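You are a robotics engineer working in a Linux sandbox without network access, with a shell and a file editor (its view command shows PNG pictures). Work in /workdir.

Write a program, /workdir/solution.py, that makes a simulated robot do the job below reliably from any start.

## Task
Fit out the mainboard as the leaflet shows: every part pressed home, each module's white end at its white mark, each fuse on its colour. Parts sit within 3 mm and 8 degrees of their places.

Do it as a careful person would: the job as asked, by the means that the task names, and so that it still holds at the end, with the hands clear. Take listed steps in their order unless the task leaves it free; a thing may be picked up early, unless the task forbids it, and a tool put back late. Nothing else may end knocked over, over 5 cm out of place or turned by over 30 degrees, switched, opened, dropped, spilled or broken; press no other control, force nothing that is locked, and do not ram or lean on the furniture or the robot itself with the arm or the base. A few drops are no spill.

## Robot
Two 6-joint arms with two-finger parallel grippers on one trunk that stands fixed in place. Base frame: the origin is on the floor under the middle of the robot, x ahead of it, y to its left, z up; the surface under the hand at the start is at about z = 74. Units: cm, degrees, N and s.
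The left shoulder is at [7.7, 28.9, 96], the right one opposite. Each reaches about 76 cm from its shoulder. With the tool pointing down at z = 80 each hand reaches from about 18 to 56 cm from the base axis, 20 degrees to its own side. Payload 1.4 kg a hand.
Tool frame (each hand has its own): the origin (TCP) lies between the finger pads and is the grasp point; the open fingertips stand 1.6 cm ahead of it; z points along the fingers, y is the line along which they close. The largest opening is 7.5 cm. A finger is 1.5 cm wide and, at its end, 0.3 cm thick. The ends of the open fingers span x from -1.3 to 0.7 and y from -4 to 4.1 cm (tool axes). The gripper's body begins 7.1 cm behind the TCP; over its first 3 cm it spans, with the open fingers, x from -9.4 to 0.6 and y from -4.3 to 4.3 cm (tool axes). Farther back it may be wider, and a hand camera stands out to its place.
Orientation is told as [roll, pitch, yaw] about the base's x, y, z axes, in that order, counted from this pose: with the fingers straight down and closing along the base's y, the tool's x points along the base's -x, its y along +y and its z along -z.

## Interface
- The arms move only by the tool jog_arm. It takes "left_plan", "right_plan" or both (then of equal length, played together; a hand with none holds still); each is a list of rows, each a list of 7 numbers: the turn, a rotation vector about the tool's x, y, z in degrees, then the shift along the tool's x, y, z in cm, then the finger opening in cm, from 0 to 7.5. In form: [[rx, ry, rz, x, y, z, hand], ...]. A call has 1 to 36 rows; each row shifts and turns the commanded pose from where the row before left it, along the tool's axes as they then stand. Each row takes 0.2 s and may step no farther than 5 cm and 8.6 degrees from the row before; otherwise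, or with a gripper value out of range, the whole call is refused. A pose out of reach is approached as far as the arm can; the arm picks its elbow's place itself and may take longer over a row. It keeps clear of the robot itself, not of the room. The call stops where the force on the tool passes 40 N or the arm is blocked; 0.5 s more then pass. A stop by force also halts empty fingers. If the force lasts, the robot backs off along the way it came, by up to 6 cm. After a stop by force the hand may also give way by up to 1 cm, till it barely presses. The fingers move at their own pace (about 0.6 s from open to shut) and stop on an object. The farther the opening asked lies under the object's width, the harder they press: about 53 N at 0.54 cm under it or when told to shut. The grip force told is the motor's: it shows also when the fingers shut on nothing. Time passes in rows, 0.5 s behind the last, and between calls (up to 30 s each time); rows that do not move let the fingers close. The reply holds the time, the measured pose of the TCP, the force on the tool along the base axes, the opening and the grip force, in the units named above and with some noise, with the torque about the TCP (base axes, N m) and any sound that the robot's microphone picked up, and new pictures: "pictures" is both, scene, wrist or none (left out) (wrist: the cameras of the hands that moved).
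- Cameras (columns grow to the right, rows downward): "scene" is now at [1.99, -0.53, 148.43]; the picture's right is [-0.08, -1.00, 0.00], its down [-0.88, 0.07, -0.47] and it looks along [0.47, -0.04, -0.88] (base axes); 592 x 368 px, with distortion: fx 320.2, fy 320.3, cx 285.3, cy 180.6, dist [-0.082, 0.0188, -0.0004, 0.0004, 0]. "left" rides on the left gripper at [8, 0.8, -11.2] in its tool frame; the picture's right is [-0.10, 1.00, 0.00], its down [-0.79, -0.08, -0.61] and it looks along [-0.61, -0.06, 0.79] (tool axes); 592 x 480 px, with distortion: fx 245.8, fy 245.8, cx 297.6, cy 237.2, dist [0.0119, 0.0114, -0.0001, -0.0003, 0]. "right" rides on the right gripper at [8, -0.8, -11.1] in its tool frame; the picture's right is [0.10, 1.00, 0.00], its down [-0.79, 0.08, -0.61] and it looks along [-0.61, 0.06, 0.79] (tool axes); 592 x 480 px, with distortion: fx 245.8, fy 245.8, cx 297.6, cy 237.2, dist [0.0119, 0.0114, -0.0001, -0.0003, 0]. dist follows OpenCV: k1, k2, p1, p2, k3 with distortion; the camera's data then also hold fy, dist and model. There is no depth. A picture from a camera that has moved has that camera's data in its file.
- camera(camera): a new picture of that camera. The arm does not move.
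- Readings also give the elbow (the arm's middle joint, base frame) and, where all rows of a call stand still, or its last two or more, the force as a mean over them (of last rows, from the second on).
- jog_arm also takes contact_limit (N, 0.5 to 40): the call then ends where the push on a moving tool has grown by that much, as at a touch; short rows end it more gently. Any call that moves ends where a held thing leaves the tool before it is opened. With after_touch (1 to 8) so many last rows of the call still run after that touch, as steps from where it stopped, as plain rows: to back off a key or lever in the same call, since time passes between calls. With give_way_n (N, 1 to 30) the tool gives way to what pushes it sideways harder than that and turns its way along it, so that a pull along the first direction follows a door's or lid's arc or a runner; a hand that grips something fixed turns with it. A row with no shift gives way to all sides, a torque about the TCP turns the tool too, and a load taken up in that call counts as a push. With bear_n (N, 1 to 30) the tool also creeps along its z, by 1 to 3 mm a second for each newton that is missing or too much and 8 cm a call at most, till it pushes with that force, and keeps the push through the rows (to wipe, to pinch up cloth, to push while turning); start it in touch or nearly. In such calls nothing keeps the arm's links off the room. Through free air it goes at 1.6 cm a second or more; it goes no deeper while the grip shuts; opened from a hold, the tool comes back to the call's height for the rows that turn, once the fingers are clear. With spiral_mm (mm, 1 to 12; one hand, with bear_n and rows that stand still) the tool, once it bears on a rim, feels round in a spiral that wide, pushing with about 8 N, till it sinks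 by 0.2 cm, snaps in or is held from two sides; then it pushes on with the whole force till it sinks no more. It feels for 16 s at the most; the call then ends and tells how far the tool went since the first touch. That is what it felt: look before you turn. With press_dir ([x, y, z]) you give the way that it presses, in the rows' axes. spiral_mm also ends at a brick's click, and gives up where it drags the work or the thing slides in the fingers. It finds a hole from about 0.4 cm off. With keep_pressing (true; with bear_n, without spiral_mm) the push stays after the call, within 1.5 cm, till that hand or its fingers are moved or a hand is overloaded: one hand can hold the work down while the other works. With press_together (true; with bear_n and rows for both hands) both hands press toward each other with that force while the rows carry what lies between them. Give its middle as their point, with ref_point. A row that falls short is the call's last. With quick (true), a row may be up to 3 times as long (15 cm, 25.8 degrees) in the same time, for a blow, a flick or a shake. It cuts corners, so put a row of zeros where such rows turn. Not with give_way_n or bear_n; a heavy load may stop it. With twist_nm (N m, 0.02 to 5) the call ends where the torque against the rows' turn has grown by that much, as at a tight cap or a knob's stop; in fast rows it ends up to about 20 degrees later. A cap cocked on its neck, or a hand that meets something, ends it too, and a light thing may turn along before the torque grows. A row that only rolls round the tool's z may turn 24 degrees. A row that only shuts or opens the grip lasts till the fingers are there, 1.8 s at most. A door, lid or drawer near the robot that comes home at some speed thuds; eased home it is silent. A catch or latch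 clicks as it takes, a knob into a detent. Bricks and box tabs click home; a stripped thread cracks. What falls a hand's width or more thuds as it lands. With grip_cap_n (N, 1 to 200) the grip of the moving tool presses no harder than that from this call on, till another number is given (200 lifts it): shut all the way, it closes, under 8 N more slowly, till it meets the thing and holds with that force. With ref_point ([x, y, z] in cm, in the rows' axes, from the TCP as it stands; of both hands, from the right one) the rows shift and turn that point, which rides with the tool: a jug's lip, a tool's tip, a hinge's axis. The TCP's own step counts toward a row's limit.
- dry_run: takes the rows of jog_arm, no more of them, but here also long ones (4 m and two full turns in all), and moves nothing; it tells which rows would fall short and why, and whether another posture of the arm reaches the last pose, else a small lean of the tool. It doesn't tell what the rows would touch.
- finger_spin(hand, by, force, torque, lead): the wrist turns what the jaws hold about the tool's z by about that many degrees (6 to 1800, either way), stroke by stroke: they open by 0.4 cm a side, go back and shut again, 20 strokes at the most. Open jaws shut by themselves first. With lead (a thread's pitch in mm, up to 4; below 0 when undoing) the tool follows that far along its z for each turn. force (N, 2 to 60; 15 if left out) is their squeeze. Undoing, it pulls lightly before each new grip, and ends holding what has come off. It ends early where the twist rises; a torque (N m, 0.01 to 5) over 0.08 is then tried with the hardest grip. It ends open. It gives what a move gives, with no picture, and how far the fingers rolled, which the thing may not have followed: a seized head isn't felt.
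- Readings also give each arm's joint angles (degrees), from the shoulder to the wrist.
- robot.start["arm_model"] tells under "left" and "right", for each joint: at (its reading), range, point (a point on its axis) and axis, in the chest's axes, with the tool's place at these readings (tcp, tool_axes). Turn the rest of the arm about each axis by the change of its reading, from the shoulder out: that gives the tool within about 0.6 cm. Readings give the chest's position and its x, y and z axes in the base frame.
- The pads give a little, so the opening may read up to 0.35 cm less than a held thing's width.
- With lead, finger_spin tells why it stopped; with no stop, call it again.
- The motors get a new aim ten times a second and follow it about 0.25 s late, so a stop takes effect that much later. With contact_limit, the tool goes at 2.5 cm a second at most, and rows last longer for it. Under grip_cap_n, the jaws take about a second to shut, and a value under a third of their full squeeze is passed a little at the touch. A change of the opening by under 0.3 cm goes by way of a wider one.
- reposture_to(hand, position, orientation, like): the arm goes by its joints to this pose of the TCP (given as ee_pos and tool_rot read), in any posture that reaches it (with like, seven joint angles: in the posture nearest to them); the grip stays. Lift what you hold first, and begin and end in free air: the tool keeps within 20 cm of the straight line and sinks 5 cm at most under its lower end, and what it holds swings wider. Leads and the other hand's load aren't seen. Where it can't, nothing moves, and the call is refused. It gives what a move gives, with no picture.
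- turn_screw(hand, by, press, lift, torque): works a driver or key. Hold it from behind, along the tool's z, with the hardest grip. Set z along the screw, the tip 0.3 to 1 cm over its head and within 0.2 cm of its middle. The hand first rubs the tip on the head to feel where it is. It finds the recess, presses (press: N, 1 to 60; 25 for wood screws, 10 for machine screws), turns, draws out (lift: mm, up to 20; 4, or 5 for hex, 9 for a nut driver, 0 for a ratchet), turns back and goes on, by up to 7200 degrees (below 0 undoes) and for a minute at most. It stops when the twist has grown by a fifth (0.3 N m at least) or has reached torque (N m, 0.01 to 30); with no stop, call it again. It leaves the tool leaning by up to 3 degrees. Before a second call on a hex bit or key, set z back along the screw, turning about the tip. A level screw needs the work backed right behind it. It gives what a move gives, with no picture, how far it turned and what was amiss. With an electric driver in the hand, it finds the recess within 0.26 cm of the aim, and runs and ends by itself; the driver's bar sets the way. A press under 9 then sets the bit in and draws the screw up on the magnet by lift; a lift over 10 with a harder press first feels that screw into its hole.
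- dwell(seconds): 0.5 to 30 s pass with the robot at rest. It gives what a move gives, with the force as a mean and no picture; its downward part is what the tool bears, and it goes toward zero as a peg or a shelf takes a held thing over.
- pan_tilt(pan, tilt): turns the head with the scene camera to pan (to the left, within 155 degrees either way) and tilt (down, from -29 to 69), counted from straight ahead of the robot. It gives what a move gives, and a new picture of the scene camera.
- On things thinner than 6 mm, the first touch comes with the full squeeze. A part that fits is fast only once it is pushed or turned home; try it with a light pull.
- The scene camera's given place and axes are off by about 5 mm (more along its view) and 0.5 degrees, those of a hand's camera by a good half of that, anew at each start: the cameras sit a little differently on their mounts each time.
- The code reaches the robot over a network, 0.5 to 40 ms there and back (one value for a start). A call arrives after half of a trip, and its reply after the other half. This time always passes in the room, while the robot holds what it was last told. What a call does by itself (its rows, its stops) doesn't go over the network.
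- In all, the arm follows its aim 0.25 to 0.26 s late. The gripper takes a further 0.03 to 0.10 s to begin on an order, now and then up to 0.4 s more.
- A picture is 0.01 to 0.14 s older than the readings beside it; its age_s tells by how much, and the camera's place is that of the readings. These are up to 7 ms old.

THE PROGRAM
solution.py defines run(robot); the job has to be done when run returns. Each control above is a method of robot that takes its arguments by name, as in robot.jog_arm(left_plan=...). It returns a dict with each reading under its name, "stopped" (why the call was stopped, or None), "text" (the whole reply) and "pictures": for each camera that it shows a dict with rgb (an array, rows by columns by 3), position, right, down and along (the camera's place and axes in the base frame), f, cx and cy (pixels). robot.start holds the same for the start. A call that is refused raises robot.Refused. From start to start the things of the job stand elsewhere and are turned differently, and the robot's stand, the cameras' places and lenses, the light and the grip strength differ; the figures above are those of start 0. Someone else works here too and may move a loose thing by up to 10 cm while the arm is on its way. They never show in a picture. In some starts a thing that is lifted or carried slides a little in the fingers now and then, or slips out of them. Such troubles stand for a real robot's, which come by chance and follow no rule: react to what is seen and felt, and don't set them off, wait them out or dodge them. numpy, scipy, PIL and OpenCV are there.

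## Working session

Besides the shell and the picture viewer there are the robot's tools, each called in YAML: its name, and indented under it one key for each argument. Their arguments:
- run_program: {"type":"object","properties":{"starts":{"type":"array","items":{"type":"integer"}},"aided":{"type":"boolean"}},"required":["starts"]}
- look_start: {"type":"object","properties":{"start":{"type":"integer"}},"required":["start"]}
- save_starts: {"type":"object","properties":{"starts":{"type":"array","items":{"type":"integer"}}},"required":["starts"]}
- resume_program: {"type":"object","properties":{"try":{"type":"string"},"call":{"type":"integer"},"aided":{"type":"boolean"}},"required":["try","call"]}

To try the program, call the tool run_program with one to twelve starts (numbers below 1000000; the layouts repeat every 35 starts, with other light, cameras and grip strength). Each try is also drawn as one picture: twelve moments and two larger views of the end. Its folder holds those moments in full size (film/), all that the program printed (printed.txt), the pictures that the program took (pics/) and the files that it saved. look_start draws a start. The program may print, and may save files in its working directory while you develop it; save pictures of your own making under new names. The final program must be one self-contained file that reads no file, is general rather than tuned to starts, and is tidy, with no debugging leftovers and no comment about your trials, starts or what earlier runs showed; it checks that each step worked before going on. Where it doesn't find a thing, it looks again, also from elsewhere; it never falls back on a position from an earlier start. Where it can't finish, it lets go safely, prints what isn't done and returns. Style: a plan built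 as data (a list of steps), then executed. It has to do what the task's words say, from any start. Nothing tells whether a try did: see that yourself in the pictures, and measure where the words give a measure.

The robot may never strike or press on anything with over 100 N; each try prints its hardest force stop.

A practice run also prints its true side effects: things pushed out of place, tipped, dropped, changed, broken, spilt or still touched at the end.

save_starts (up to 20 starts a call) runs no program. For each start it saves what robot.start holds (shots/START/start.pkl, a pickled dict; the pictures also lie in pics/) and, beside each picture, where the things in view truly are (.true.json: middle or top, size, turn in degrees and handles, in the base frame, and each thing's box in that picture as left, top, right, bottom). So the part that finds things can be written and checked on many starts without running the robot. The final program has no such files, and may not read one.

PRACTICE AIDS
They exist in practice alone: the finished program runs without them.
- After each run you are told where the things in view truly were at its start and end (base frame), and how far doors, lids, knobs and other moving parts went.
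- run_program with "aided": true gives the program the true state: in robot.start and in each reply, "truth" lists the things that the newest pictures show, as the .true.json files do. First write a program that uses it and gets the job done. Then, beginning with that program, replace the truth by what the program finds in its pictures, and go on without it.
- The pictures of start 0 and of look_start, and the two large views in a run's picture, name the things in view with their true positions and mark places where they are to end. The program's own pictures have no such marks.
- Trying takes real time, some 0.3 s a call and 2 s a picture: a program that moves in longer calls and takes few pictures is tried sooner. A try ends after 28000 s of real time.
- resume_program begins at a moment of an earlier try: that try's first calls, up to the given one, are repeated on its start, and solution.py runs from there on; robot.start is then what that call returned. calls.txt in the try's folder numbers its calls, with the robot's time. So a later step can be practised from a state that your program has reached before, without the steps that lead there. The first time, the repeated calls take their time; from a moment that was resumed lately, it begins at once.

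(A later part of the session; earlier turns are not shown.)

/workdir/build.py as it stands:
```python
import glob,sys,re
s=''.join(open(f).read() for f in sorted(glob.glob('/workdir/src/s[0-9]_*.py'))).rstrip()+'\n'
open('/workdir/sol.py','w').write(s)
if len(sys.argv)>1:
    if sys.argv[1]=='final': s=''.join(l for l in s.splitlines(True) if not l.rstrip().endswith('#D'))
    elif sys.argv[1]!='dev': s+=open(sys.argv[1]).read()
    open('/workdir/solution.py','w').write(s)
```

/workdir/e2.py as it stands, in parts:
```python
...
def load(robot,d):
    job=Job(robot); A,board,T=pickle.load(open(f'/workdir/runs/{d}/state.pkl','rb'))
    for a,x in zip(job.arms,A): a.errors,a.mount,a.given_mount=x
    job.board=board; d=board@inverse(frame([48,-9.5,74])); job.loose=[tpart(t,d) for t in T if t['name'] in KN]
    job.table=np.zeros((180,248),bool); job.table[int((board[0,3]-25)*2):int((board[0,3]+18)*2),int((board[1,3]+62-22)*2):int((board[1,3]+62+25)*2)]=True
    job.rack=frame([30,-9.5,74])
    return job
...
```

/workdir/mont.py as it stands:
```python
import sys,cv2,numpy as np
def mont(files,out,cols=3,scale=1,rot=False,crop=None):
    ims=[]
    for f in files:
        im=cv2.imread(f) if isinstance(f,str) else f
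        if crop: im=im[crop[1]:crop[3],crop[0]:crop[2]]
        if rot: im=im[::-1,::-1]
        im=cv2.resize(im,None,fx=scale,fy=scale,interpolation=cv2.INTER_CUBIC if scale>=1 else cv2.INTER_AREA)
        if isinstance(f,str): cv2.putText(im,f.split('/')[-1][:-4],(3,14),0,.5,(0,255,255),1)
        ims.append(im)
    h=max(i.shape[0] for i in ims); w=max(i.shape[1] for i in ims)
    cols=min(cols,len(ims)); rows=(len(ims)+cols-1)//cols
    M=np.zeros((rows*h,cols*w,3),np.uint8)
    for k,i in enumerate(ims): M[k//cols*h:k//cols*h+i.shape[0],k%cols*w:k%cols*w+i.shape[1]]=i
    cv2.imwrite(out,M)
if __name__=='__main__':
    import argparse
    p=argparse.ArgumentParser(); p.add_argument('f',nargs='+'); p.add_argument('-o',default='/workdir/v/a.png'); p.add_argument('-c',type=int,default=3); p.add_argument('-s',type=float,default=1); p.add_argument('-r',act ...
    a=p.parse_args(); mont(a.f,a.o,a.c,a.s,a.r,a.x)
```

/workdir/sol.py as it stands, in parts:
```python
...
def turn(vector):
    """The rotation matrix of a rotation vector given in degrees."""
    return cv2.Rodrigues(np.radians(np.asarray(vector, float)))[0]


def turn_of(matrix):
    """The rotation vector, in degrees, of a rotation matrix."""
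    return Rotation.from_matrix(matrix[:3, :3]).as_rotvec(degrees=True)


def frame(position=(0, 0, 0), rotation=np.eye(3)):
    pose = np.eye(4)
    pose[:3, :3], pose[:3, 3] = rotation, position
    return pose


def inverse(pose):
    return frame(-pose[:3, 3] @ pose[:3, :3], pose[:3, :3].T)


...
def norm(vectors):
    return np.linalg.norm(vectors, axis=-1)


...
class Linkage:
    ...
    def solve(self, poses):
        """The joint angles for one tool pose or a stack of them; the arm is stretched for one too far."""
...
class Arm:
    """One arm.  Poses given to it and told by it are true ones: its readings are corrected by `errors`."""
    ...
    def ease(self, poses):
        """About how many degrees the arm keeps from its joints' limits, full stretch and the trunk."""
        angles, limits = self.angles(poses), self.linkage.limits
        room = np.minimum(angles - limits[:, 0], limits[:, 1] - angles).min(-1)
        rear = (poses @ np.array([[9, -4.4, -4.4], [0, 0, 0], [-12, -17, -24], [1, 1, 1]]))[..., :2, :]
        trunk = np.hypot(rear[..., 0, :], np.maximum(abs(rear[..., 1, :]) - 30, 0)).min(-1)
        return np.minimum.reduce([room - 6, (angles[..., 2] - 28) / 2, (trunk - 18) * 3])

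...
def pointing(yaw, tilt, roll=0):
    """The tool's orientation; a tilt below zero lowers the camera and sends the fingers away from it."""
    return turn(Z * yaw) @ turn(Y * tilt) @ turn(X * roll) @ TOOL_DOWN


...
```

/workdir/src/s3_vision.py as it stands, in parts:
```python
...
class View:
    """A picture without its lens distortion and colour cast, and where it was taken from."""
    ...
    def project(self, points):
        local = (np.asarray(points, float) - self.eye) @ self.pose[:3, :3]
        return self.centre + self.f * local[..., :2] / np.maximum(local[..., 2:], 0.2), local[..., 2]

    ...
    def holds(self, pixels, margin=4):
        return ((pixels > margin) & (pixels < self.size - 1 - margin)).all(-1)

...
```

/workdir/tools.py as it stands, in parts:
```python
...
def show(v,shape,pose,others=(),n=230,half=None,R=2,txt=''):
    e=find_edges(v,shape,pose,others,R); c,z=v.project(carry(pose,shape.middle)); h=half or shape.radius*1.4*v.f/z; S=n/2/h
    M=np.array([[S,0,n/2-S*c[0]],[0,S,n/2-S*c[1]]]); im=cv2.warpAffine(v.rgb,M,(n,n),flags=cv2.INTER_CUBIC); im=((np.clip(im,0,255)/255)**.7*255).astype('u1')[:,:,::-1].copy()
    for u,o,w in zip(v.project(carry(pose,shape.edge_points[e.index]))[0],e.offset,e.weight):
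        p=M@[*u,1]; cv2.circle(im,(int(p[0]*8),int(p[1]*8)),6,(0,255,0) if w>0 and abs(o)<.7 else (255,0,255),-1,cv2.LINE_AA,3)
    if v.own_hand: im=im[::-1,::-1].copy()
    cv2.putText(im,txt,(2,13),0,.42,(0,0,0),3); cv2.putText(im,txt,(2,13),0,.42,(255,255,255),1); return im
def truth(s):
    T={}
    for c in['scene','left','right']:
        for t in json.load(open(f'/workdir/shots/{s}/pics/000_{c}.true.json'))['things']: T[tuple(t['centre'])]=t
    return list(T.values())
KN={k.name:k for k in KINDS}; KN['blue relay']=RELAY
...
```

View /workdir/v/a.png

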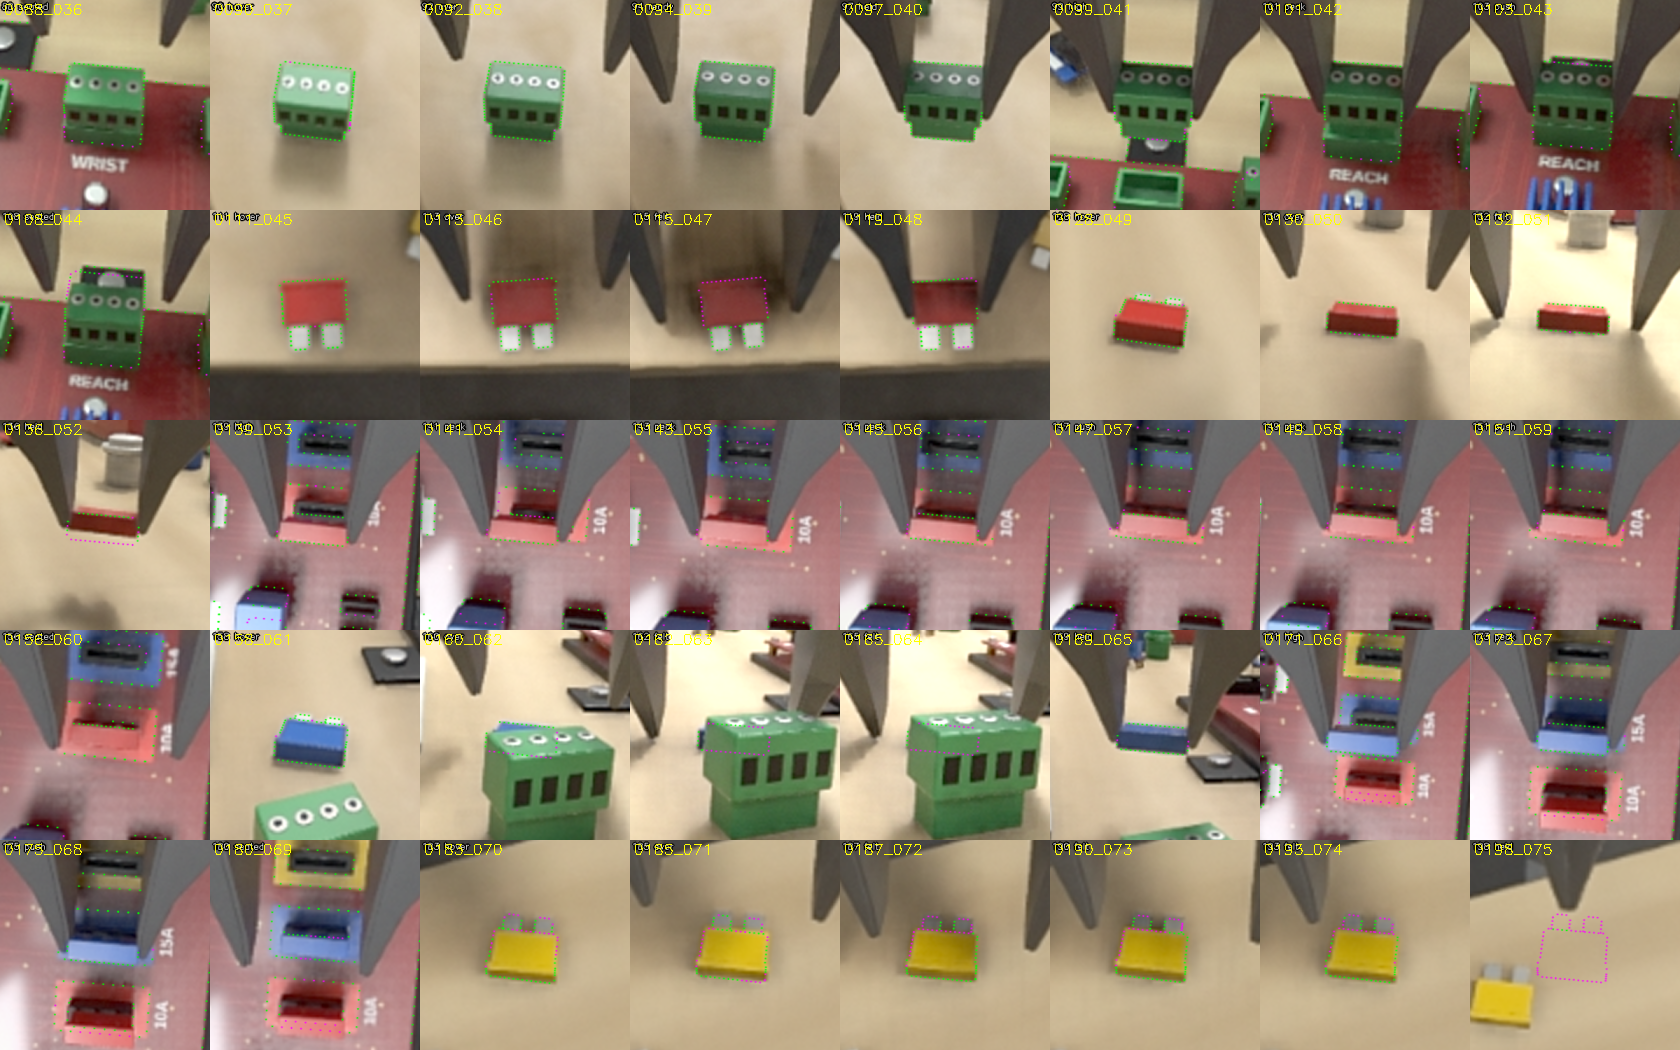

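```bash
cd /workdir; cat > x1.py <<'EOF'

import time
def run(robot):
    robot=Rec(robot); arm=Arm(robot,'right')
    def ask(p):
        s=inverse(arm.aim)@p; t=time.time()
        r=robot.dry_run(right_plan=[[*map(float,turn_of(s)),*map(float,s[:3,3]),3.0]]); P(p[:3,3],arm.linkage.solve(p),arm.ease(p),'%.2f'%(time.time()-t),{k:v for k,v in r.items() if k!='pictures'})
    P(arm.linkage.limits.T)
    for z in (82,78,75.6): ask(frame((27,0,z),pointing(156,0)))
    for yaw in (0,90,120): ask(frame((27,0,75.6),pointing(yaw,0)))
    ask(frame((70,0,75.6),pointing(0,0)))
EOF
python3 build.py x1.py; cat > y5.py <<'EOF'
from tools import *
L=pickle.load(open('runs/005_start0/log.pkl','rb')); V=[r for r in L if r['tag']=='view']; C0=pickle.load(open('cams0.pkl','rb')); _,Cs,MK,_,ids=pickle.load(open('ba3.pkl','rb'))
W=frame([46.62,-9.3,74]); views=[View(r['pictures'][r['hand']],W@Cs[i] if i in Cs else C0[i]) for i,r in enumerate(V)]
TT={tuple(t['centre']):t for r in V for t in r['truth']}; ims=[]
for c,t in TT.items():
    if 'plug' not in t['name'] and 'relay' not in t['name']: continue
    o=[]
    for v in views:
        u,z=v.project(c)
        if z>3 and v.holds(u,20) and norm(c-v.eye)<30 and u[1]<230:
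            d=(v.eye-c)@turn(Z*(t['yaw']+90)); o.append((d[0]/norm(d)**2,v))
    o.sort(key=lambda x:x[0])
    for s,v in (o[0],o[-1]): ims.append(show(v,KN[t['name']].shape,frame([*c[:2],74],turn(Z*(t['yaw']+90))),n=200,txt='%d %.3f'%(t['yaw'],s)))
mont(ims,'v/a.png',6)
print(sorted(t['yaw'] for s in range(35) for t in truth(s) if 'plug' in t['name']))
EOF
python3 y5.py
```

```text
[-179.0, -176.0, -173.0, -168.0, -166.0, -165.0, -164.0, -161.0, -160.0, -155.0, -153.0, -150.0, -145.0, -143.0, -143.0, -140.0, -134.0, -133.0, -132.0, -129.0, -125.0, -124.0, -124.0, -122.0, -120.0, -119.0, -117.0, -115.0, -108.0, -107.0, -107.0, -107.0, -106.0, -103.0, -102.0, -100.0, -92.0, -88.0, -86.0, -85.0, -83.0, -82.0, -81.0, -80.0, -80.0, -76.0, -75.0, -72.0, -70.0, -63.0, -61.0, -52.0, -48.0, -44.0, -41.0, -41.0, -41.0, -34.0, -34.0, -34.0, -33.0, -33.0, -33.0, -32.0, -29.0, -27.0, -23.0, -22.0, -19.0, -19.0, -17.0, -13.0, -10.0, -9.0, -9.0, -2.0, -2.0, -1.0, 0.0, 1.0, 5.0, 6.0, 10.0, 10.0, 11.0, 12.0, 13.0, 14.0, 15.0, 18.0, 19.0, 24.0, 30.0, 33.0, 34.0, 39.0, 44.0, 47.0, 47.0, 53.0, 55.0, 58.0, 62.0, 66.0, 66.0, 69.0, 73.0, 73.0, 76.0, 79.0, 84.0, 84.0, 87.0, 88.0, 90.0, 90.0, 92.0, 95.0, 100.0, 104.0, 104.0, 105.0, 107.0, 108.0, 108.0, 109.0, 111.0, 116.0, 120.0, 137.0, 137.0, 147.0, 152.0, 153.0, 155.0, 156.0, 159.0, 165.0, 172.0, 174.0, 175.0, 176.0]
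```

run_program:
  starts: [0]
  aided: true

```text
start 0: the program ran to its end; ended at 0 s after 7 calls; force stops 0; side effects: none; picture: runs/021_start0/film.png
truly, at the start (base frame, cm): processor module middle [52.2, 13.4, 74.7], turned -124.0 degrees; screen module middle [61.5, -5.0, 74.7], turned -133.0 degrees; driver module middle [30.0, 5.6, 75.1], turned -116.0 degrees; driver module middle [32.9, -0.3, 75.1], turned 141.0 degrees; driver module middle [54.1, 5.0, 75.1], turned 29.0 degrees; driver module middle [40.1, 15.0, 75.1], turned 148.0 degrees; driver module middle [59.5, 5.5, 75.1], turned -15.0 degrees; blue relay middle [48.8, -29.7, 75.1], turned 111.0 degrees; blue relay middle [42.5, -31.6, 75.1], turned -102.0 degrees; red fuse middle [24.9, 2.3, 74.2], turned 3.0 degrees; blue fuse middle [35.6, -13.5, 74.2], turned -106.0 degrees; yellow fuse middle [27.3, -1.5, 74.2], turned -25.0 degrees; terminal plug middle [30.4, 9.5, 75.0], turned -19.0 degrees; terminal plug middle [27.1, -28.2, 75.0], turned -34.0 degrees; terminal plug middle [34.9, -18.4, 75.0], turned 13.0 degrees; terminal plug middle [60.0, -16.2, 75.0], turned 12.0 degrees
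truly, at the end (base frame, cm): processor module middle [52.2, 13.4, 74.7], turned -124.0 degrees; screen module middle [61.5, -5.0, 74.7], turned -133.0 degrees; driver module middle [30.0, 5.6, 75.1], turned -116.0 degrees; driver module middle [32.9, -0.3, 75.1], turned 141.0 degrees; driver module middle [54.1, 5.0, 75.1], turned 29.0 degrees; driver module middle [40.1, 15.0, 75.1], turned 148.0 degrees; driver module middle [59.5, 5.5, 75.1], turned -15.0 degrees; blue relay middle [48.8, -29.7, 75.1], turned 111.0 degrees; blue relay middle [42.5, -31.6, 75.1], turned -102.0 degrees; red fuse middle [24.9, 2.3, 74.2], turned 3.0 degrees; blue fuse middle [35.6, -13.5, 74.2], turned -106.0 degrees; yellow fuse middle [27.3, -1.5, 74.2], turned -25.0 degrees; terminal plug middle [30.4, 9.5, 75.0], turned -19.0 degrees; terminal plug middle [27.1, -28.2, 75.0], turned -34.0 degrees; terminal plug middle [34.9, -18.4, 75.0], turned 13.0 degrees; terminal plug middle [60.0, -16.2, 75.0], turned 12.0 degrees
```

```bash
cd /workdir; cat runs/021_start0/out.txt
```

```text
[0] [[-148.  -88.    2.  -88.    2. -118.]
 [ 173.  118.  175.   88.  178.  118.]]
[1] [27.  0. 82.] [ 61.86  28.37 106.89  44.74  90.   -94.14] 14.94 0.35 {'stopped': None, 'text': 'right hand would fall short: row 1 (row 1: the arm would meet the other arm; short by 10.9 cm and 70.0 degrees; another posture of the arm reaches the last pose)', 'right hand would fall short': 'row 1 (row 1: the arm would meet the other arm; short by 10.9 cm and 70.0 degrees; another posture of the arm reaches the last pose)', 'truth': [{'name': 'processor module', 'centre': [52.2, 13.4, 74.7], 'size': [1.8, 4.4, 1.4], 'yaw': -124.0, 'tilt': 0, 'foot_top_z': [74.0, 75.4]}, {'name': 'screen module', 'centre': [61.5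, -5.0, 74.7], 'size': [2.8, 2.8, 1.4], 'yaw': -133.0, 'tilt': 0, 'foot_top_z': [74.0, 75.4]}, {'name': 'driver module', 'centre': [30.0, 5.6, 75.1], 'size': [1.5, 2.1, 2.3], 'yaw': -116.0, 'tilt': 0, 'foot_top_z': [74.0, 76.3]}, {'name': 'driver module', 'centre': [32.9, -0.3, 75.1], 'size': [1.5, 2.1, 2.3], 'yaw': 141.0, 'tilt': 0, 'foot_top_z': [74.0, 76.3]}, {'name': 'driver module', 'centre': [54.1, 5.0, 75.1], 'size': [1.5, 2.1, 2.3], 'yaw': 29.0, 'tilt': 0, 'foot_top_z': [74.0, 76.3]}, {'name': 'driver module', 'centre': [40.1, 15.0, 75.1], 'size': [1.5, 2.1, 2.3], 'yaw': 148.0, 'tilt': 0, 'foot_top_z': [74.0, 76.3]}, {'name': 'driver module', 'centre': [59.5, 5.5, 75.1], 'size': [1.5, 2.1, 2.3], 'yaw': -15.0, 'tilt': 0, 'foot_top_z': [74.0, 76.3]}, {'name': 'blue relay', 'centre': [48.8, -29.7, 75.1], 'size': [1.9, 1.5, 2.2], 'yaw': 111.0, 'tilt': 0, 'foot_top_z': [74.0, 76.1]}, {'name': 'blue relay', 'centre': [42.5, -31.6, 75.1], 'size': [1.9, 1.5, 2.2], 'yaw': -102.0, 'tilt': 0, 'foot_top_z': [74.0, 76.1]}, {'name': 'red fuse', 'centre': [24.9, 2.3, 74.2], 'size': [0.6, 1.9, 1.9], 'yaw': 3.0, 'tilt': 87, 'foot_top_z': [73.9, 74.6]}, {'name': 'blue fuse', 'centre': [35.6, -13.5, 74.2], 'size': [0.6, 1.9, 1.9], 'yaw': -106.0, 'tilt': 87, 'foot_top_z': [73.9, 74.6]}, {'name': 'yellow fuse', 'centre': [27.3, -1.5, 74.2], 'size': [0.6, 1.9, 1.9], 'yaw': -25.0, 'tilt': 87, 'foot_top_z': [73.9, 74.6]}, {'name': 'terminal plug', 'centre': [30.4, 9.5, 75.0], 'size': [2.1, 1.3, 2.0], 'yaw': -19.0, 'tilt': 0, 'foot_top_z': [74.0, 76.0]}, {'name': 'terminal plug', 'centre': [27.1, -28.2, 75.0], 'size': [2.1, 1.3, 2.0], 'yaw': -34.0, 'tilt': 0, 'foot_top_z': [74.0, 76.0]}, {'name': 'terminal plug', 'centre': [34.9, -18.4, 75.0], 'size': [2.1, 1.3, 2.0], 'yaw': 13.0, 'tilt':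 0, 'foot_top_z': [74.0, 76.0]}, {'name': 'terminal plug', 'centre': [60.0, -16.2, 75.0], 'size': [2.1, 1.3, 2.0], 'yaw': 12.0, 'tilt': 0, 'foot_top_z': [74.0, 76.0]}]}
[2] [27.  0. 78.] [ 61.86  33.42 109.67  36.91  90.   -94.14] 14.94 0.56 {'stopped': None, 'text': 'right hand would fall short: row 1 (row 1: the arm would meet the other arm; short by 12.5 cm and 73.0 degrees; no clear posture reaches the last pose from here; it does with the tool turned by [-14.0, 6.0, 0.0] degrees about the base axes)', 'right hand would fall short': 'row 1 (row 1: the arm would meet the other arm; short by 12.5 cm and 73.0 degrees; no clear posture reaches the last pose from here; it does with the tool turned by [-14.0, 6.0, 0.0] degrees about the base axes)', 'truth': [{'name': 'processor module', 'centre': [52.2, 13.4, 74.7], 'size': [1.8, 4.4, 1.4], 'yaw': -124.0, 'tilt': 0, 'foot_top_z': [74.0, 75.4]}, {'name': 'screen module', 'centre': [61.5, -5.0, 74.7], 'size': [2.8, 2.8, 1.4], 'yaw': -133.0, 'tilt': 0, 'foot_top_z': [74.0, 75.4]}, {'name': 'driver module', 'centre': [30.0, 5.6, 75.1], 'size': [1.5, 2.1, 2.3], 'yaw': -116.0, 'tilt': 0, 'foot_top_z': [74.0, 76.3]}, {'name': 'driver module', 'centre': [32.9, -0.3, 75.1], 'size': [1.5, 2.1, 2.3], 'yaw': 141.0, 'tilt': 0, 'foot_top_z': [74.0, 76.3]}, {'name': 'driver module', 'centre': [54.1, 5.0, 75.1], 'size': [1.5, 2.1, 2.3], 'yaw': 29.0, 'tilt': 0, 'foot_top_z': [74.0, 76.3]}, {'name': 'driver module', 'centre': [40.1, 15.0, 75.1], 'size': [1.5, 2.1, 2.3], 'yaw': 148.0, 'tilt': 0, 'foot_top_z': [74.0, 76.3]}, {'name': 'driver module', 'centre': [59.5, 5.5, 75.1], 'size': [1.5, 2.1, 2.3], 'yaw': -15.0, 'tilt': 0, 'foot_top_z': [74.0, 76.3]}, {'name': 'blue relay', 'centre': [48.8, -29.7, 75.1], 'size': [1.9, 1.5, 2.2], 'yaw':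 111.0, 'tilt': 0, 'foot_top_z': [74.0, 76.1]}, {'name': 'blue relay', 'centre': [42.5, -31.6, 75.1], 'size': [1.9, 1.5, 2.2], 'yaw': -102.0, 'tilt': 0, 'foot_top_z': [74.0, 76.1]}, {'name': 'red fuse', 'centre': [24.9, 2.3, 74.2], 'size': [0.6, 1.9, 1.9], 'yaw': 3.0, 'tilt': 87, 'foot_top_z': [73.9, 74.6]}, {'name': 'blue fuse', 'centre': [35.6, -13.5, 74.2], 'size': [0.6, 1.9, 1.9], 'yaw': -106.0, 'tilt': 87, 'foot_top_z': [73.9, 74.6]}, {'name': 'yellow fuse', 'centre': [27.3, -1.5, 74.2], 'size': [0.6, 1.9, 1.9], 'yaw': -25.0, 'tilt': 87, 'foot_top_z': [73.9, 74.6]}, {'name': 'terminal plug', 'centre': [30.4, 9.5, 75.0], 'size': [2.1, 1.3, 2.0], 'yaw': -19.0, 'tilt': 0, 'foot_top_z': [74.0, 76.0]}, {'name': 'terminal plug', 'centre': [27.1, -28.2, 75.0], 'size': [2.1, 1.3, 2.0], 'yaw': -34.0, 'tilt': 0, 'foot_top_z': [74.0, 76.0]}, {'name': 'terminal plug', 'centre': [34.9, -18.4, 75.0], 'size': [2.1, 1.3, 2.0], 'yaw': 13.0, 'tilt': 0, 'foot_top_z': [74.0, 76.0]}, {'name': 'terminal plug', 'centre': [60.0, -16.2, 75.0], 'size': [2.1, 1.3, 2.0], 'yaw': 12.0, 'tilt': 0, 'foot_top_z': [74.0, 76.0]}]}
[3] [27.   0.  75.6] [ 61.86  36.9  110.68  32.42  90.   -94.14] 14.94 0.36 {'stopped': None, 'text': 'right hand would fall short: row 1 (row 1: the arm would meet the other arm; short by 13.3 cm and 74.0 degrees; no clear posture reaches the last pose from here; it does with the tool turned by [-14.0, 6.0, 0.0] degrees about the base axes)', 'right hand would fall short': 'row 1 (row 1: the arm would meet the other arm; short by 13.3 cm and 74.0 degrees; no clear posture reaches the last pose from here; it does with the tool turned by [-14.0, 6.0, 0.0] degrees about the base axes)', 'truth': [{'name': 'processor module', 'centre': [52.2, 13.4, 74.7], 'size': [1.8, 4.4, 1.4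], 'yaw': -124.0, 'tilt': 0, 'foot_top_z': [74.0, 75.4]}, {'name': 'screen module', 'centre': [61.5, -5.0, 74.7], 'size': [2.8, 2.8, 1.4], 'yaw': -133.0, 'tilt': 0, 'foot_top_z': [74.0, 75.4]}, {'name': 'driver module', 'centre': [30.0, 5.6, 75.1], 'size': [1.5, 2.1, 2.3], 'yaw': -116.0, 'tilt': 0, 'foot_top_z': [74.0, 76.3]}, {'name': 'driver module', 'centre': [32.9, -0.3, 75.1], 'size': [1.5, 2.1, 2.3], 'yaw': 141.0, 'tilt': 0, 'foot_top_z': [74.0, 76.3]}, {'name': 'driver module', 'centre': [54.1, 5.0, 75.1], 'size': [1.5, 2.1, 2.3], 'yaw': 29.0, 'tilt': 0, 'foot_top_z': [74.0, 76.3]}, {'name': 'driver module', 'centre': [40.1, 15.0, 75.1], 'size': [1.5, 2.1, 2.3], 'yaw': 148.0, 'tilt': 0, 'foot_top_z': [74.0, 76.3]}, {'name': 'driver module', 'centre': [59.5, 5.5, 75.1], 'size': [1.5, 2.1, 2.3], 'yaw': -15.0, 'tilt': 0, 'foot_top_z': [74.0, 76.3]}, {'name': 'blue relay', 'centre': [48.8, -29.7, 75.1], 'size': [1.9, 1.5, 2.2], 'yaw': 111.0, 'tilt': 0, 'foot_top_z': [74.0, 76.1]}, {'name': 'blue relay', 'centre': [42.5, -31.6, 75.1], 'size': [1.9, 1.5, 2.2], 'yaw': -102.0, 'tilt': 0, 'foot_top_z': [74.0, 76.1]}, {'name': 'red fuse', 'centre': [24.9, 2.3, 74.2], 'size': [0.6, 1.9, 1.9], 'yaw': 3.0, 'tilt': 87, 'foot_top_z': [73.9, 74.6]}, {'name': 'blue fuse', 'centre': [35.6, -13.5, 74.2], 'size': [0.6, 1.9, 1.9], 'yaw': -106.0, 'tilt': 87, 'foot_top_z': [73.9, 74.6]}, {'name': 'yellow fuse', 'centre': [27.3, -1.5, 74.2], 'size': [0.6, 1.9, 1.9], 'yaw': -25.0, 'tilt': 87, 'foot_top_z': [73.9, 74.6]}, {'name': 'terminal plug', 'centre': [30.4, 9.5, 75.0], 'size': [2.1, 1.3, 2.0], 'yaw': -19.0, 'tilt': 0, 'foot_top_z': [74.0, 76.0]}, {'name': 'terminal plug', 'centre': [27.1, -28.2, 75.0], 'size': [2.1, 1.3, 2.0], 'yaw': -34.0, 'tilt': 0, 'foot_top_z': [74.0, 76.0]}, {'name':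 'terminal plug', 'centre': [34.9, -18.4, 75.0], 'size': [2.1, 1.3, 2.0], 'yaw': 13.0, 'tilt': 0, 'foot_top_z': [74.0, 76.0]}, {'name': 'terminal plug', 'centre': [60.0, -16.2, 75.0], 'size': [2.1, 1.3, 2.0], 'yaw': 12.0, 'tilt': 0, 'foot_top_z': [74.0, 76.0]}]}
[4] [27.   0.  75.6] [ 49.73  42.23 100.61  37.16  89.99  49.74] 0.00 0.11 {'stopped': None, 'text': 'every row is in reach', 'every row is in reach': '', 'truth': [{'name': 'processor module', 'centre': [52.2, 13.4, 74.7], 'size': [1.8, 4.4, 1.4], 'yaw': -124.0, 'tilt': 0, 'foot_top_z': [74.0, 75.4]}, {'name': 'screen module', 'centre': [61.5, -5.0, 74.7], 'size': [2.8, 2.8, 1.4], 'yaw': -133.0, 'tilt': 0, 'foot_top_z': [74.0, 75.4]}, {'name': 'driver module', 'centre': [30.0, 5.6, 75.1], 'size': [1.5, 2.1, 2.3], 'yaw': -116.0, 'tilt': 0, 'foot_top_z': [74.0, 76.3]}, {'name': 'driver module', 'centre': [32.9, -0.3, 75.1], 'size': [1.5, 2.1, 2.3], 'yaw': 141.0, 'tilt': 0, 'foot_top_z': [74.0, 76.3]}, {'name': 'driver module', 'centre': [54.1, 5.0, 75.1], 'size': [1.5, 2.1, 2.3], 'yaw': 29.0, 'tilt': 0, 'foot_top_z': [74.0, 76.3]}, {'name': 'driver module', 'centre': [40.1, 15.0, 75.1], 'size': [1.5, 2.1, 2.3], 'yaw': 148.0, 'tilt': 0, 'foot_top_z': [74.0, 76.3]}, {'name': 'driver module', 'centre': [59.5, 5.5, 75.1], 'size': [1.5, 2.1, 2.3], 'yaw': -15.0, 'tilt': 0, 'foot_top_z': [74.0, 76.3]}, {'name': 'blue relay', 'centre': [48.8, -29.7, 75.1], 'size': [1.9, 1.5, 2.2], 'yaw': 111.0, 'tilt': 0, 'foot_top_z': [74.0, 76.1]}, {'name': 'blue relay', 'centre': [42.5, -31.6, 75.1], 'size': [1.9, 1.5, 2.2], 'yaw': -102.0, 'tilt': 0, 'foot_top_z': [74.0, 76.1]}, {'name': 'red fuse', 'centre': [24.9, 2.3, 74.2], 'size': [0.6, 1.9, 1.9], 'yaw': 3.0, 'tilt': 87, 'foot_top_z': [73.9, 74.6]}, {'name': 'blue fuse', 'centre':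 [35.6, -13.5, 74.2], 'size': [0.6, 1.9, 1.9], 'yaw': -106.0, 'tilt': 87, 'foot_top_z': [73.9, 74.6]}, {'name': 'yellow fuse', 'centre': [27.3, -1.5, 74.2], 'size': [0.6, 1.9, 1.9], 'yaw': -25.0, 'tilt': 87, 'foot_top_z': [73.9, 74.6]}, {'name': 'terminal plug', 'centre': [30.4, 9.5, 75.0], 'size': [2.1, 1.3, 2.0], 'yaw': -19.0, 'tilt': 0, 'foot_top_z': [74.0, 76.0]}, {'name': 'terminal plug', 'centre': [27.1, -28.2, 75.0], 'size': [2.1, 1.3, 2.0], 'yaw': -34.0, 'tilt': 0, 'foot_top_z': [74.0, 76.0]}, {'name': 'terminal plug', 'centre': [34.9, -18.4, 75.0], 'size': [2.1, 1.3, 2.0], 'yaw': 13.0, 'tilt': 0, 'foot_top_z': [74.0, 76.0]}, {'name': 'terminal plug', 'centre': [60.0, -16.2, 75.0], 'size': [2.1, 1.3, 2.0], 'yaw': 12.0, 'tilt': 0, 'foot_top_z': [74.0, 76.0]}]}
[5] [27.   0.  75.6] [ 58.57  43.92  97.38  38.71  90.   -31.42] 27.00 0.20 {'stopped': None, 'text': 'right hand would fall short: row 1 (row 1: the arm would meet the other arm; short by 11.6 cm and 37.0 degrees; no clear posture reaches the last pose from here; it does with the tool turned by [0.0, -15.0, 0.0] degrees about the base axes)', 'right hand would fall short': 'row 1 (row 1: the arm would meet the other arm; short by 11.6 cm and 37.0 degrees; no clear posture reaches the last pose from here; it does with the tool turned by [0.0, -15.0, 0.0] degrees about the base axes)', 'truth': [{'name': 'processor module', 'centre': [52.2, 13.4, 74.7], 'size': [1.8, 4.4, 1.4], 'yaw': -124.0, 'tilt': 0, 'foot_top_z': [74.0, 75.4]}, {'name': 'screen module', 'centre': [61.5, -5.0, 74.7], 'size': [2.8, 2.8, 1.4], 'yaw': -133.0, 'tilt': 0, 'foot_top_z': [74.0, 75.4]}, {'name': 'driver module', 'centre': [30.0, 5.6, 75.1], 'size': [1.5, 2.1, 2.3], 'yaw': -116.0, 'tilt': 0, 'foot_top_z': [74.0, 76.3]}, {'name': 'driver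 module', 'centre': [32.9, -0.3, 75.1], 'size': [1.5, 2.1, 2.3], 'yaw': 141.0, 'tilt': 0, 'foot_top_z': [74.0, 76.3]}, {'name': 'driver module', 'centre': [54.1, 5.0, 75.1], 'size': [1.5, 2.1, 2.3], 'yaw': 29.0, 'tilt': 0, 'foot_top_z': [74.0, 76.3]}, {'name': 'driver module', 'centre': [40.1, 15.0, 75.1], 'size': [1.5, 2.1, 2.3], 'yaw': 148.0, 'tilt': 0, 'foot_top_z': [74.0, 76.3]}, {'name': 'driver module', 'centre': [59.5, 5.5, 75.1], 'size': [1.5, 2.1, 2.3], 'yaw': -15.0, 'tilt': 0, 'foot_top_z': [74.0, 76.3]}, {'name': 'blue relay', 'centre': [48.8, -29.7, 75.1], 'size': [1.9, 1.5, 2.2], 'yaw': 111.0, 'tilt': 0, 'foot_top_z': [74.0, 76.1]}, {'name': 'blue relay', 'centre': [42.5, -31.6, 75.1], 'size': [1.9, 1.5, 2.2], 'yaw': -102.0, 'tilt': 0, 'foot_top_z': [74.0, 76.1]}, {'name': 'red fuse', 'centre': [24.9, 2.3, 74.2], 'size': [0.6, 1.9, 1.9], 'yaw': 3.0, 'tilt': 87, 'foot_top_z': [73.9, 74.6]}, {'name': 'blue fuse', 'centre': [35.6, -13.5, 74.2], 'size': [0.6, 1.9, 1.9], 'yaw': -106.0, 'tilt': 87, 'foot_top_z': [73.9, 74.6]}, {'name': 'yellow fuse', 'centre': [27.3, -1.5, 74.2], 'size': [0.6, 1.9, 1.9], 'yaw': -25.0, 'tilt': 87, 'foot_top_z': [73.9, 74.6]}, {'name': 'terminal plug', 'centre': [30.4, 9.5, 75.0], 'size': [2.1, 1.3, 2.0], 'yaw': -19.0, 'tilt': 0, 'foot_top_z': [74.0, 76.0]}, {'name': 'terminal plug', 'centre': [27.1, -28.2, 75.0], 'size': [2.1, 1.3, 2.0], 'yaw': -34.0, 'tilt': 0, 'foot_top_z': [74.0, 76.0]}, {'name': 'terminal plug', 'centre': [34.9, -18.4, 75.0], 'size': [2.1, 1.3, 2.0], 'yaw': 13.0, 'tilt': 0, 'foot_top_z': [74.0, 76.0]}, {'name': 'terminal plug', 'centre': [60.0, -16.2, 75.0], 'size': [2.1, 1.3, 2.0], 'yaw': 12.0, 'tilt': 0, 'foot_top_z': [74.0, 76.0]}]}
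[6] [27.   0.  75.6] [ 60.9   41.17 102.62  36.22  90.   -59.1 ] 20.40 0.27 {'stopped': None, 'text': 'right hand would fall short: row 1 (row 1: the arm would meet the other arm; short by 12.7 cm and 53.0 degrees; another posture of the arm reaches the last pose)', 'right hand would fall short': 'row 1 (row 1: the arm would meet the other arm; short by 12.7 cm and 53.0 degrees; another posture of the arm reaches the last pose)', 'truth': [{'name': 'processor module', 'centre': [52.2, 13.4, 74.7], 'size': [1.8, 4.4, 1.4], 'yaw': -124.0, 'tilt': 0, 'foot_top_z': [74.0, 75.4]}, {'name': 'screen module', 'centre': [61.5, -5.0, 74.7], 'size': [2.8, 2.8, 1.4], 'yaw': -133.0, 'tilt': 0, 'foot_top_z': [74.0, 75.4]}, {'name': 'driver module', 'centre': [30.0, 5.6, 75.1], 'size': [1.5, 2.1, 2.3], 'yaw': -116.0, 'tilt': 0, 'foot_top_z': [74.0, 76.3]}, {'name': 'driver module', 'centre': [32.9, -0.3, 75.1], 'size': [1.5, 2.1, 2.3], 'yaw': 141.0, 'tilt': 0, 'foot_top_z': [74.0, 76.3]}, {'name': 'driver module', 'centre': [54.1, 5.0, 75.1], 'size': [1.5, 2.1, 2.3], 'yaw': 29.0, 'tilt': 0, 'foot_top_z': [74.0, 76.3]}, {'name': 'driver module', 'centre': [40.1, 15.0, 75.1], 'size': [1.5, 2.1, 2.3], 'yaw': 148.0, 'tilt': 0, 'foot_top_z': [74.0, 76.3]}, {'name': 'driver module', 'centre': [59.5, 5.5, 75.1], 'size': [1.5, 2.1, 2.3], 'yaw': -15.0, 'tilt': 0, 'foot_top_z': [74.0, 76.3]}, {'name': 'blue relay', 'centre': [48.8, -29.7, 75.1], 'size': [1.9, 1.5, 2.2], 'yaw': 111.0, 'tilt': 0, 'foot_top_z': [74.0, 76.1]}, {'name': 'blue relay', 'centre': [42.5, -31.6, 75.1], 'size': [1.9, 1.5, 2.2], 'yaw': -102.0, 'tilt': 0, 'foot_top_z': [74.0, 76.1]}, {'name': 'red fuse', 'centre': [24.9, 2.3, 74.2], 'size': [0.6, 1.9, 1.9], 'yaw': 3.0, 'tilt': 87, 'foot_top_z': [73.9, 74.6]}, {'name': 'blue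 fuse', 'centre': [35.6, -13.5, 74.2], 'size': [0.6, 1.9, 1.9], 'yaw': -106.0, 'tilt': 87, 'foot_top_z': [73.9, 74.6]}, {'name': 'yellow fuse', 'centre': [27.3, -1.5, 74.2], 'size': [0.6, 1.9, 1.9], 'yaw': -25.0, 'tilt': 87, 'foot_top_z': [73.9, 74.6]}, {'name': 'terminal plug', 'centre': [30.4, 9.5, 75.0], 'size': [2.1, 1.3, 2.0], 'yaw': -19.0, 'tilt': 0, 'foot_top_z': [74.0, 76.0]}, {'name': 'terminal plug', 'centre': [27.1, -28.2, 75.0], 'size': [2.1, 1.3, 2.0], 'yaw': -34.0, 'tilt': 0, 'foot_top_z': [74.0, 76.0]}, {'name': 'terminal plug', 'centre': [34.9, -18.4, 75.0], 'size': [2.1, 1.3, 2.0], 'yaw': 13.0, 'tilt': 0, 'foot_top_z': [74.0, 76.0]}, {'name': 'terminal plug', 'centre': [60.0, -16.2, 75.0], 'size': [2.1, 1.3, 2.0], 'yaw': 12.0, 'tilt': 0, 'foot_top_z': [74.0, 76.0]}]}
[7] [70.   0.  75.6] [23.68 87.12 13.78 79.1  90.   23.69] -7.11 0.18 {'stopped': None, 'text': 'right hand would fall short: row 1 (row 1: joint 4 at its end (1 is at the shoulder); short by 26.7 cm and 1.0 degrees; no clear posture reaches the last pose from here)', 'right hand would fall short': 'row 1 (row 1: joint 4 at its end (1 is at the shoulder); short by 26.7 cm and 1.0 degrees; no clear posture reaches the last pose from here)', 'truth': [{'name': 'processor module', 'centre': [52.2, 13.4, 74.7], 'size': [1.8, 4.4, 1.4], 'yaw': -124.0, 'tilt': 0, 'foot_top_z': [74.0, 75.4]}, {'name': 'screen module', 'centre': [61.5, -5.0, 74.7], 'size': [2.8, 2.8, 1.4], 'yaw': -133.0, 'tilt': 0, 'foot_top_z': [74.0, 75.4]}, {'name': 'driver module', 'centre': [30.0, 5.6, 75.1], 'size': [1.5, 2.1, 2.3], 'yaw': -116.0, 'tilt': 0, 'foot_top_z': [74.0, 76.3]}, {'name': 'driver module', 'centre': [32.9, -0.3, 75.1], 'size': [1.5, 2.1, 2.3], 'yaw': 141.0, 'tilt': 0, 'foot_top_z': [74.0, 76.3]}, {'name':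 'driver module', 'centre': [54.1, 5.0, 75.1], 'size': [1.5, 2.1, 2.3], 'yaw': 29.0, 'tilt': 0, 'foot_top_z': [74.0, 76.3]}, {'name': 'driver module', 'centre': [40.1, 15.0, 75.1], 'size': [1.5, 2.1, 2.3], 'yaw': 148.0, 'tilt': 0, 'foot_top_z': [74.0, 76.3]}, {'name': 'driver module', 'centre': [59.5, 5.5, 75.1], 'size': [1.5, 2.1, 2.3], 'yaw': -15.0, 'tilt': 0, 'foot_top_z': [74.0, 76.3]}, {'name': 'blue relay', 'centre': [48.8, -29.7, 75.1], 'size': [1.9, 1.5, 2.2], 'yaw': 111.0, 'tilt': 0, 'foot_top_z': [74.0, 76.1]}, {'name': 'blue relay', 'centre': [42.5, -31.6, 75.1], 'size': [1.9, 1.5, 2.2], 'yaw': -102.0, 'tilt': 0, 'foot_top_z': [74.0, 76.1]}, {'name': 'red fuse', 'centre': [24.9, 2.3, 74.2], 'size': [0.6, 1.9, 1.9], 'yaw': 3.0, 'tilt': 87, 'foot_top_z': [73.9, 74.6]}, {'name': 'blue fuse', 'centre': [35.6, -13.5, 74.2], 'size': [0.6, 1.9, 1.9], 'yaw': -106.0, 'tilt': 87, 'foot_top_z': [73.9, 74.6]}, {'name': 'yellow fuse', 'centre': [27.3, -1.5, 74.2], 'size': [0.6, 1.9, 1.9], 'yaw': -25.0, 'tilt': 87, 'foot_top_z': [73.9, 74.6]}, {'name': 'terminal plug', 'centre': [30.4, 9.5, 75.0], 'size': [2.1, 1.3, 2.0], 'yaw': -19.0, 'tilt': 0, 'foot_top_z': [74.0, 76.0]}, {'name': 'terminal plug', 'centre': [27.1, -28.2, 75.0], 'size': [2.1, 1.3, 2.0], 'yaw': -34.0, 'tilt': 0, 'foot_top_z': [74.0, 76.0]}, {'name': 'terminal plug', 'centre': [34.9, -18.4, 75.0], 'size': [2.1, 1.3, 2.0], 'yaw': 13.0, 'tilt': 0, 'foot_top_z': [74.0, 76.0]}, {'name': 'terminal plug', 'centre': [60.0, -16.2, 75.0], 'size': [2.1, 1.3, 2.0], 'yaw': 12.0, 'tilt': 0, 'foot_top_z': [74.0, 76.0]}]}
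```

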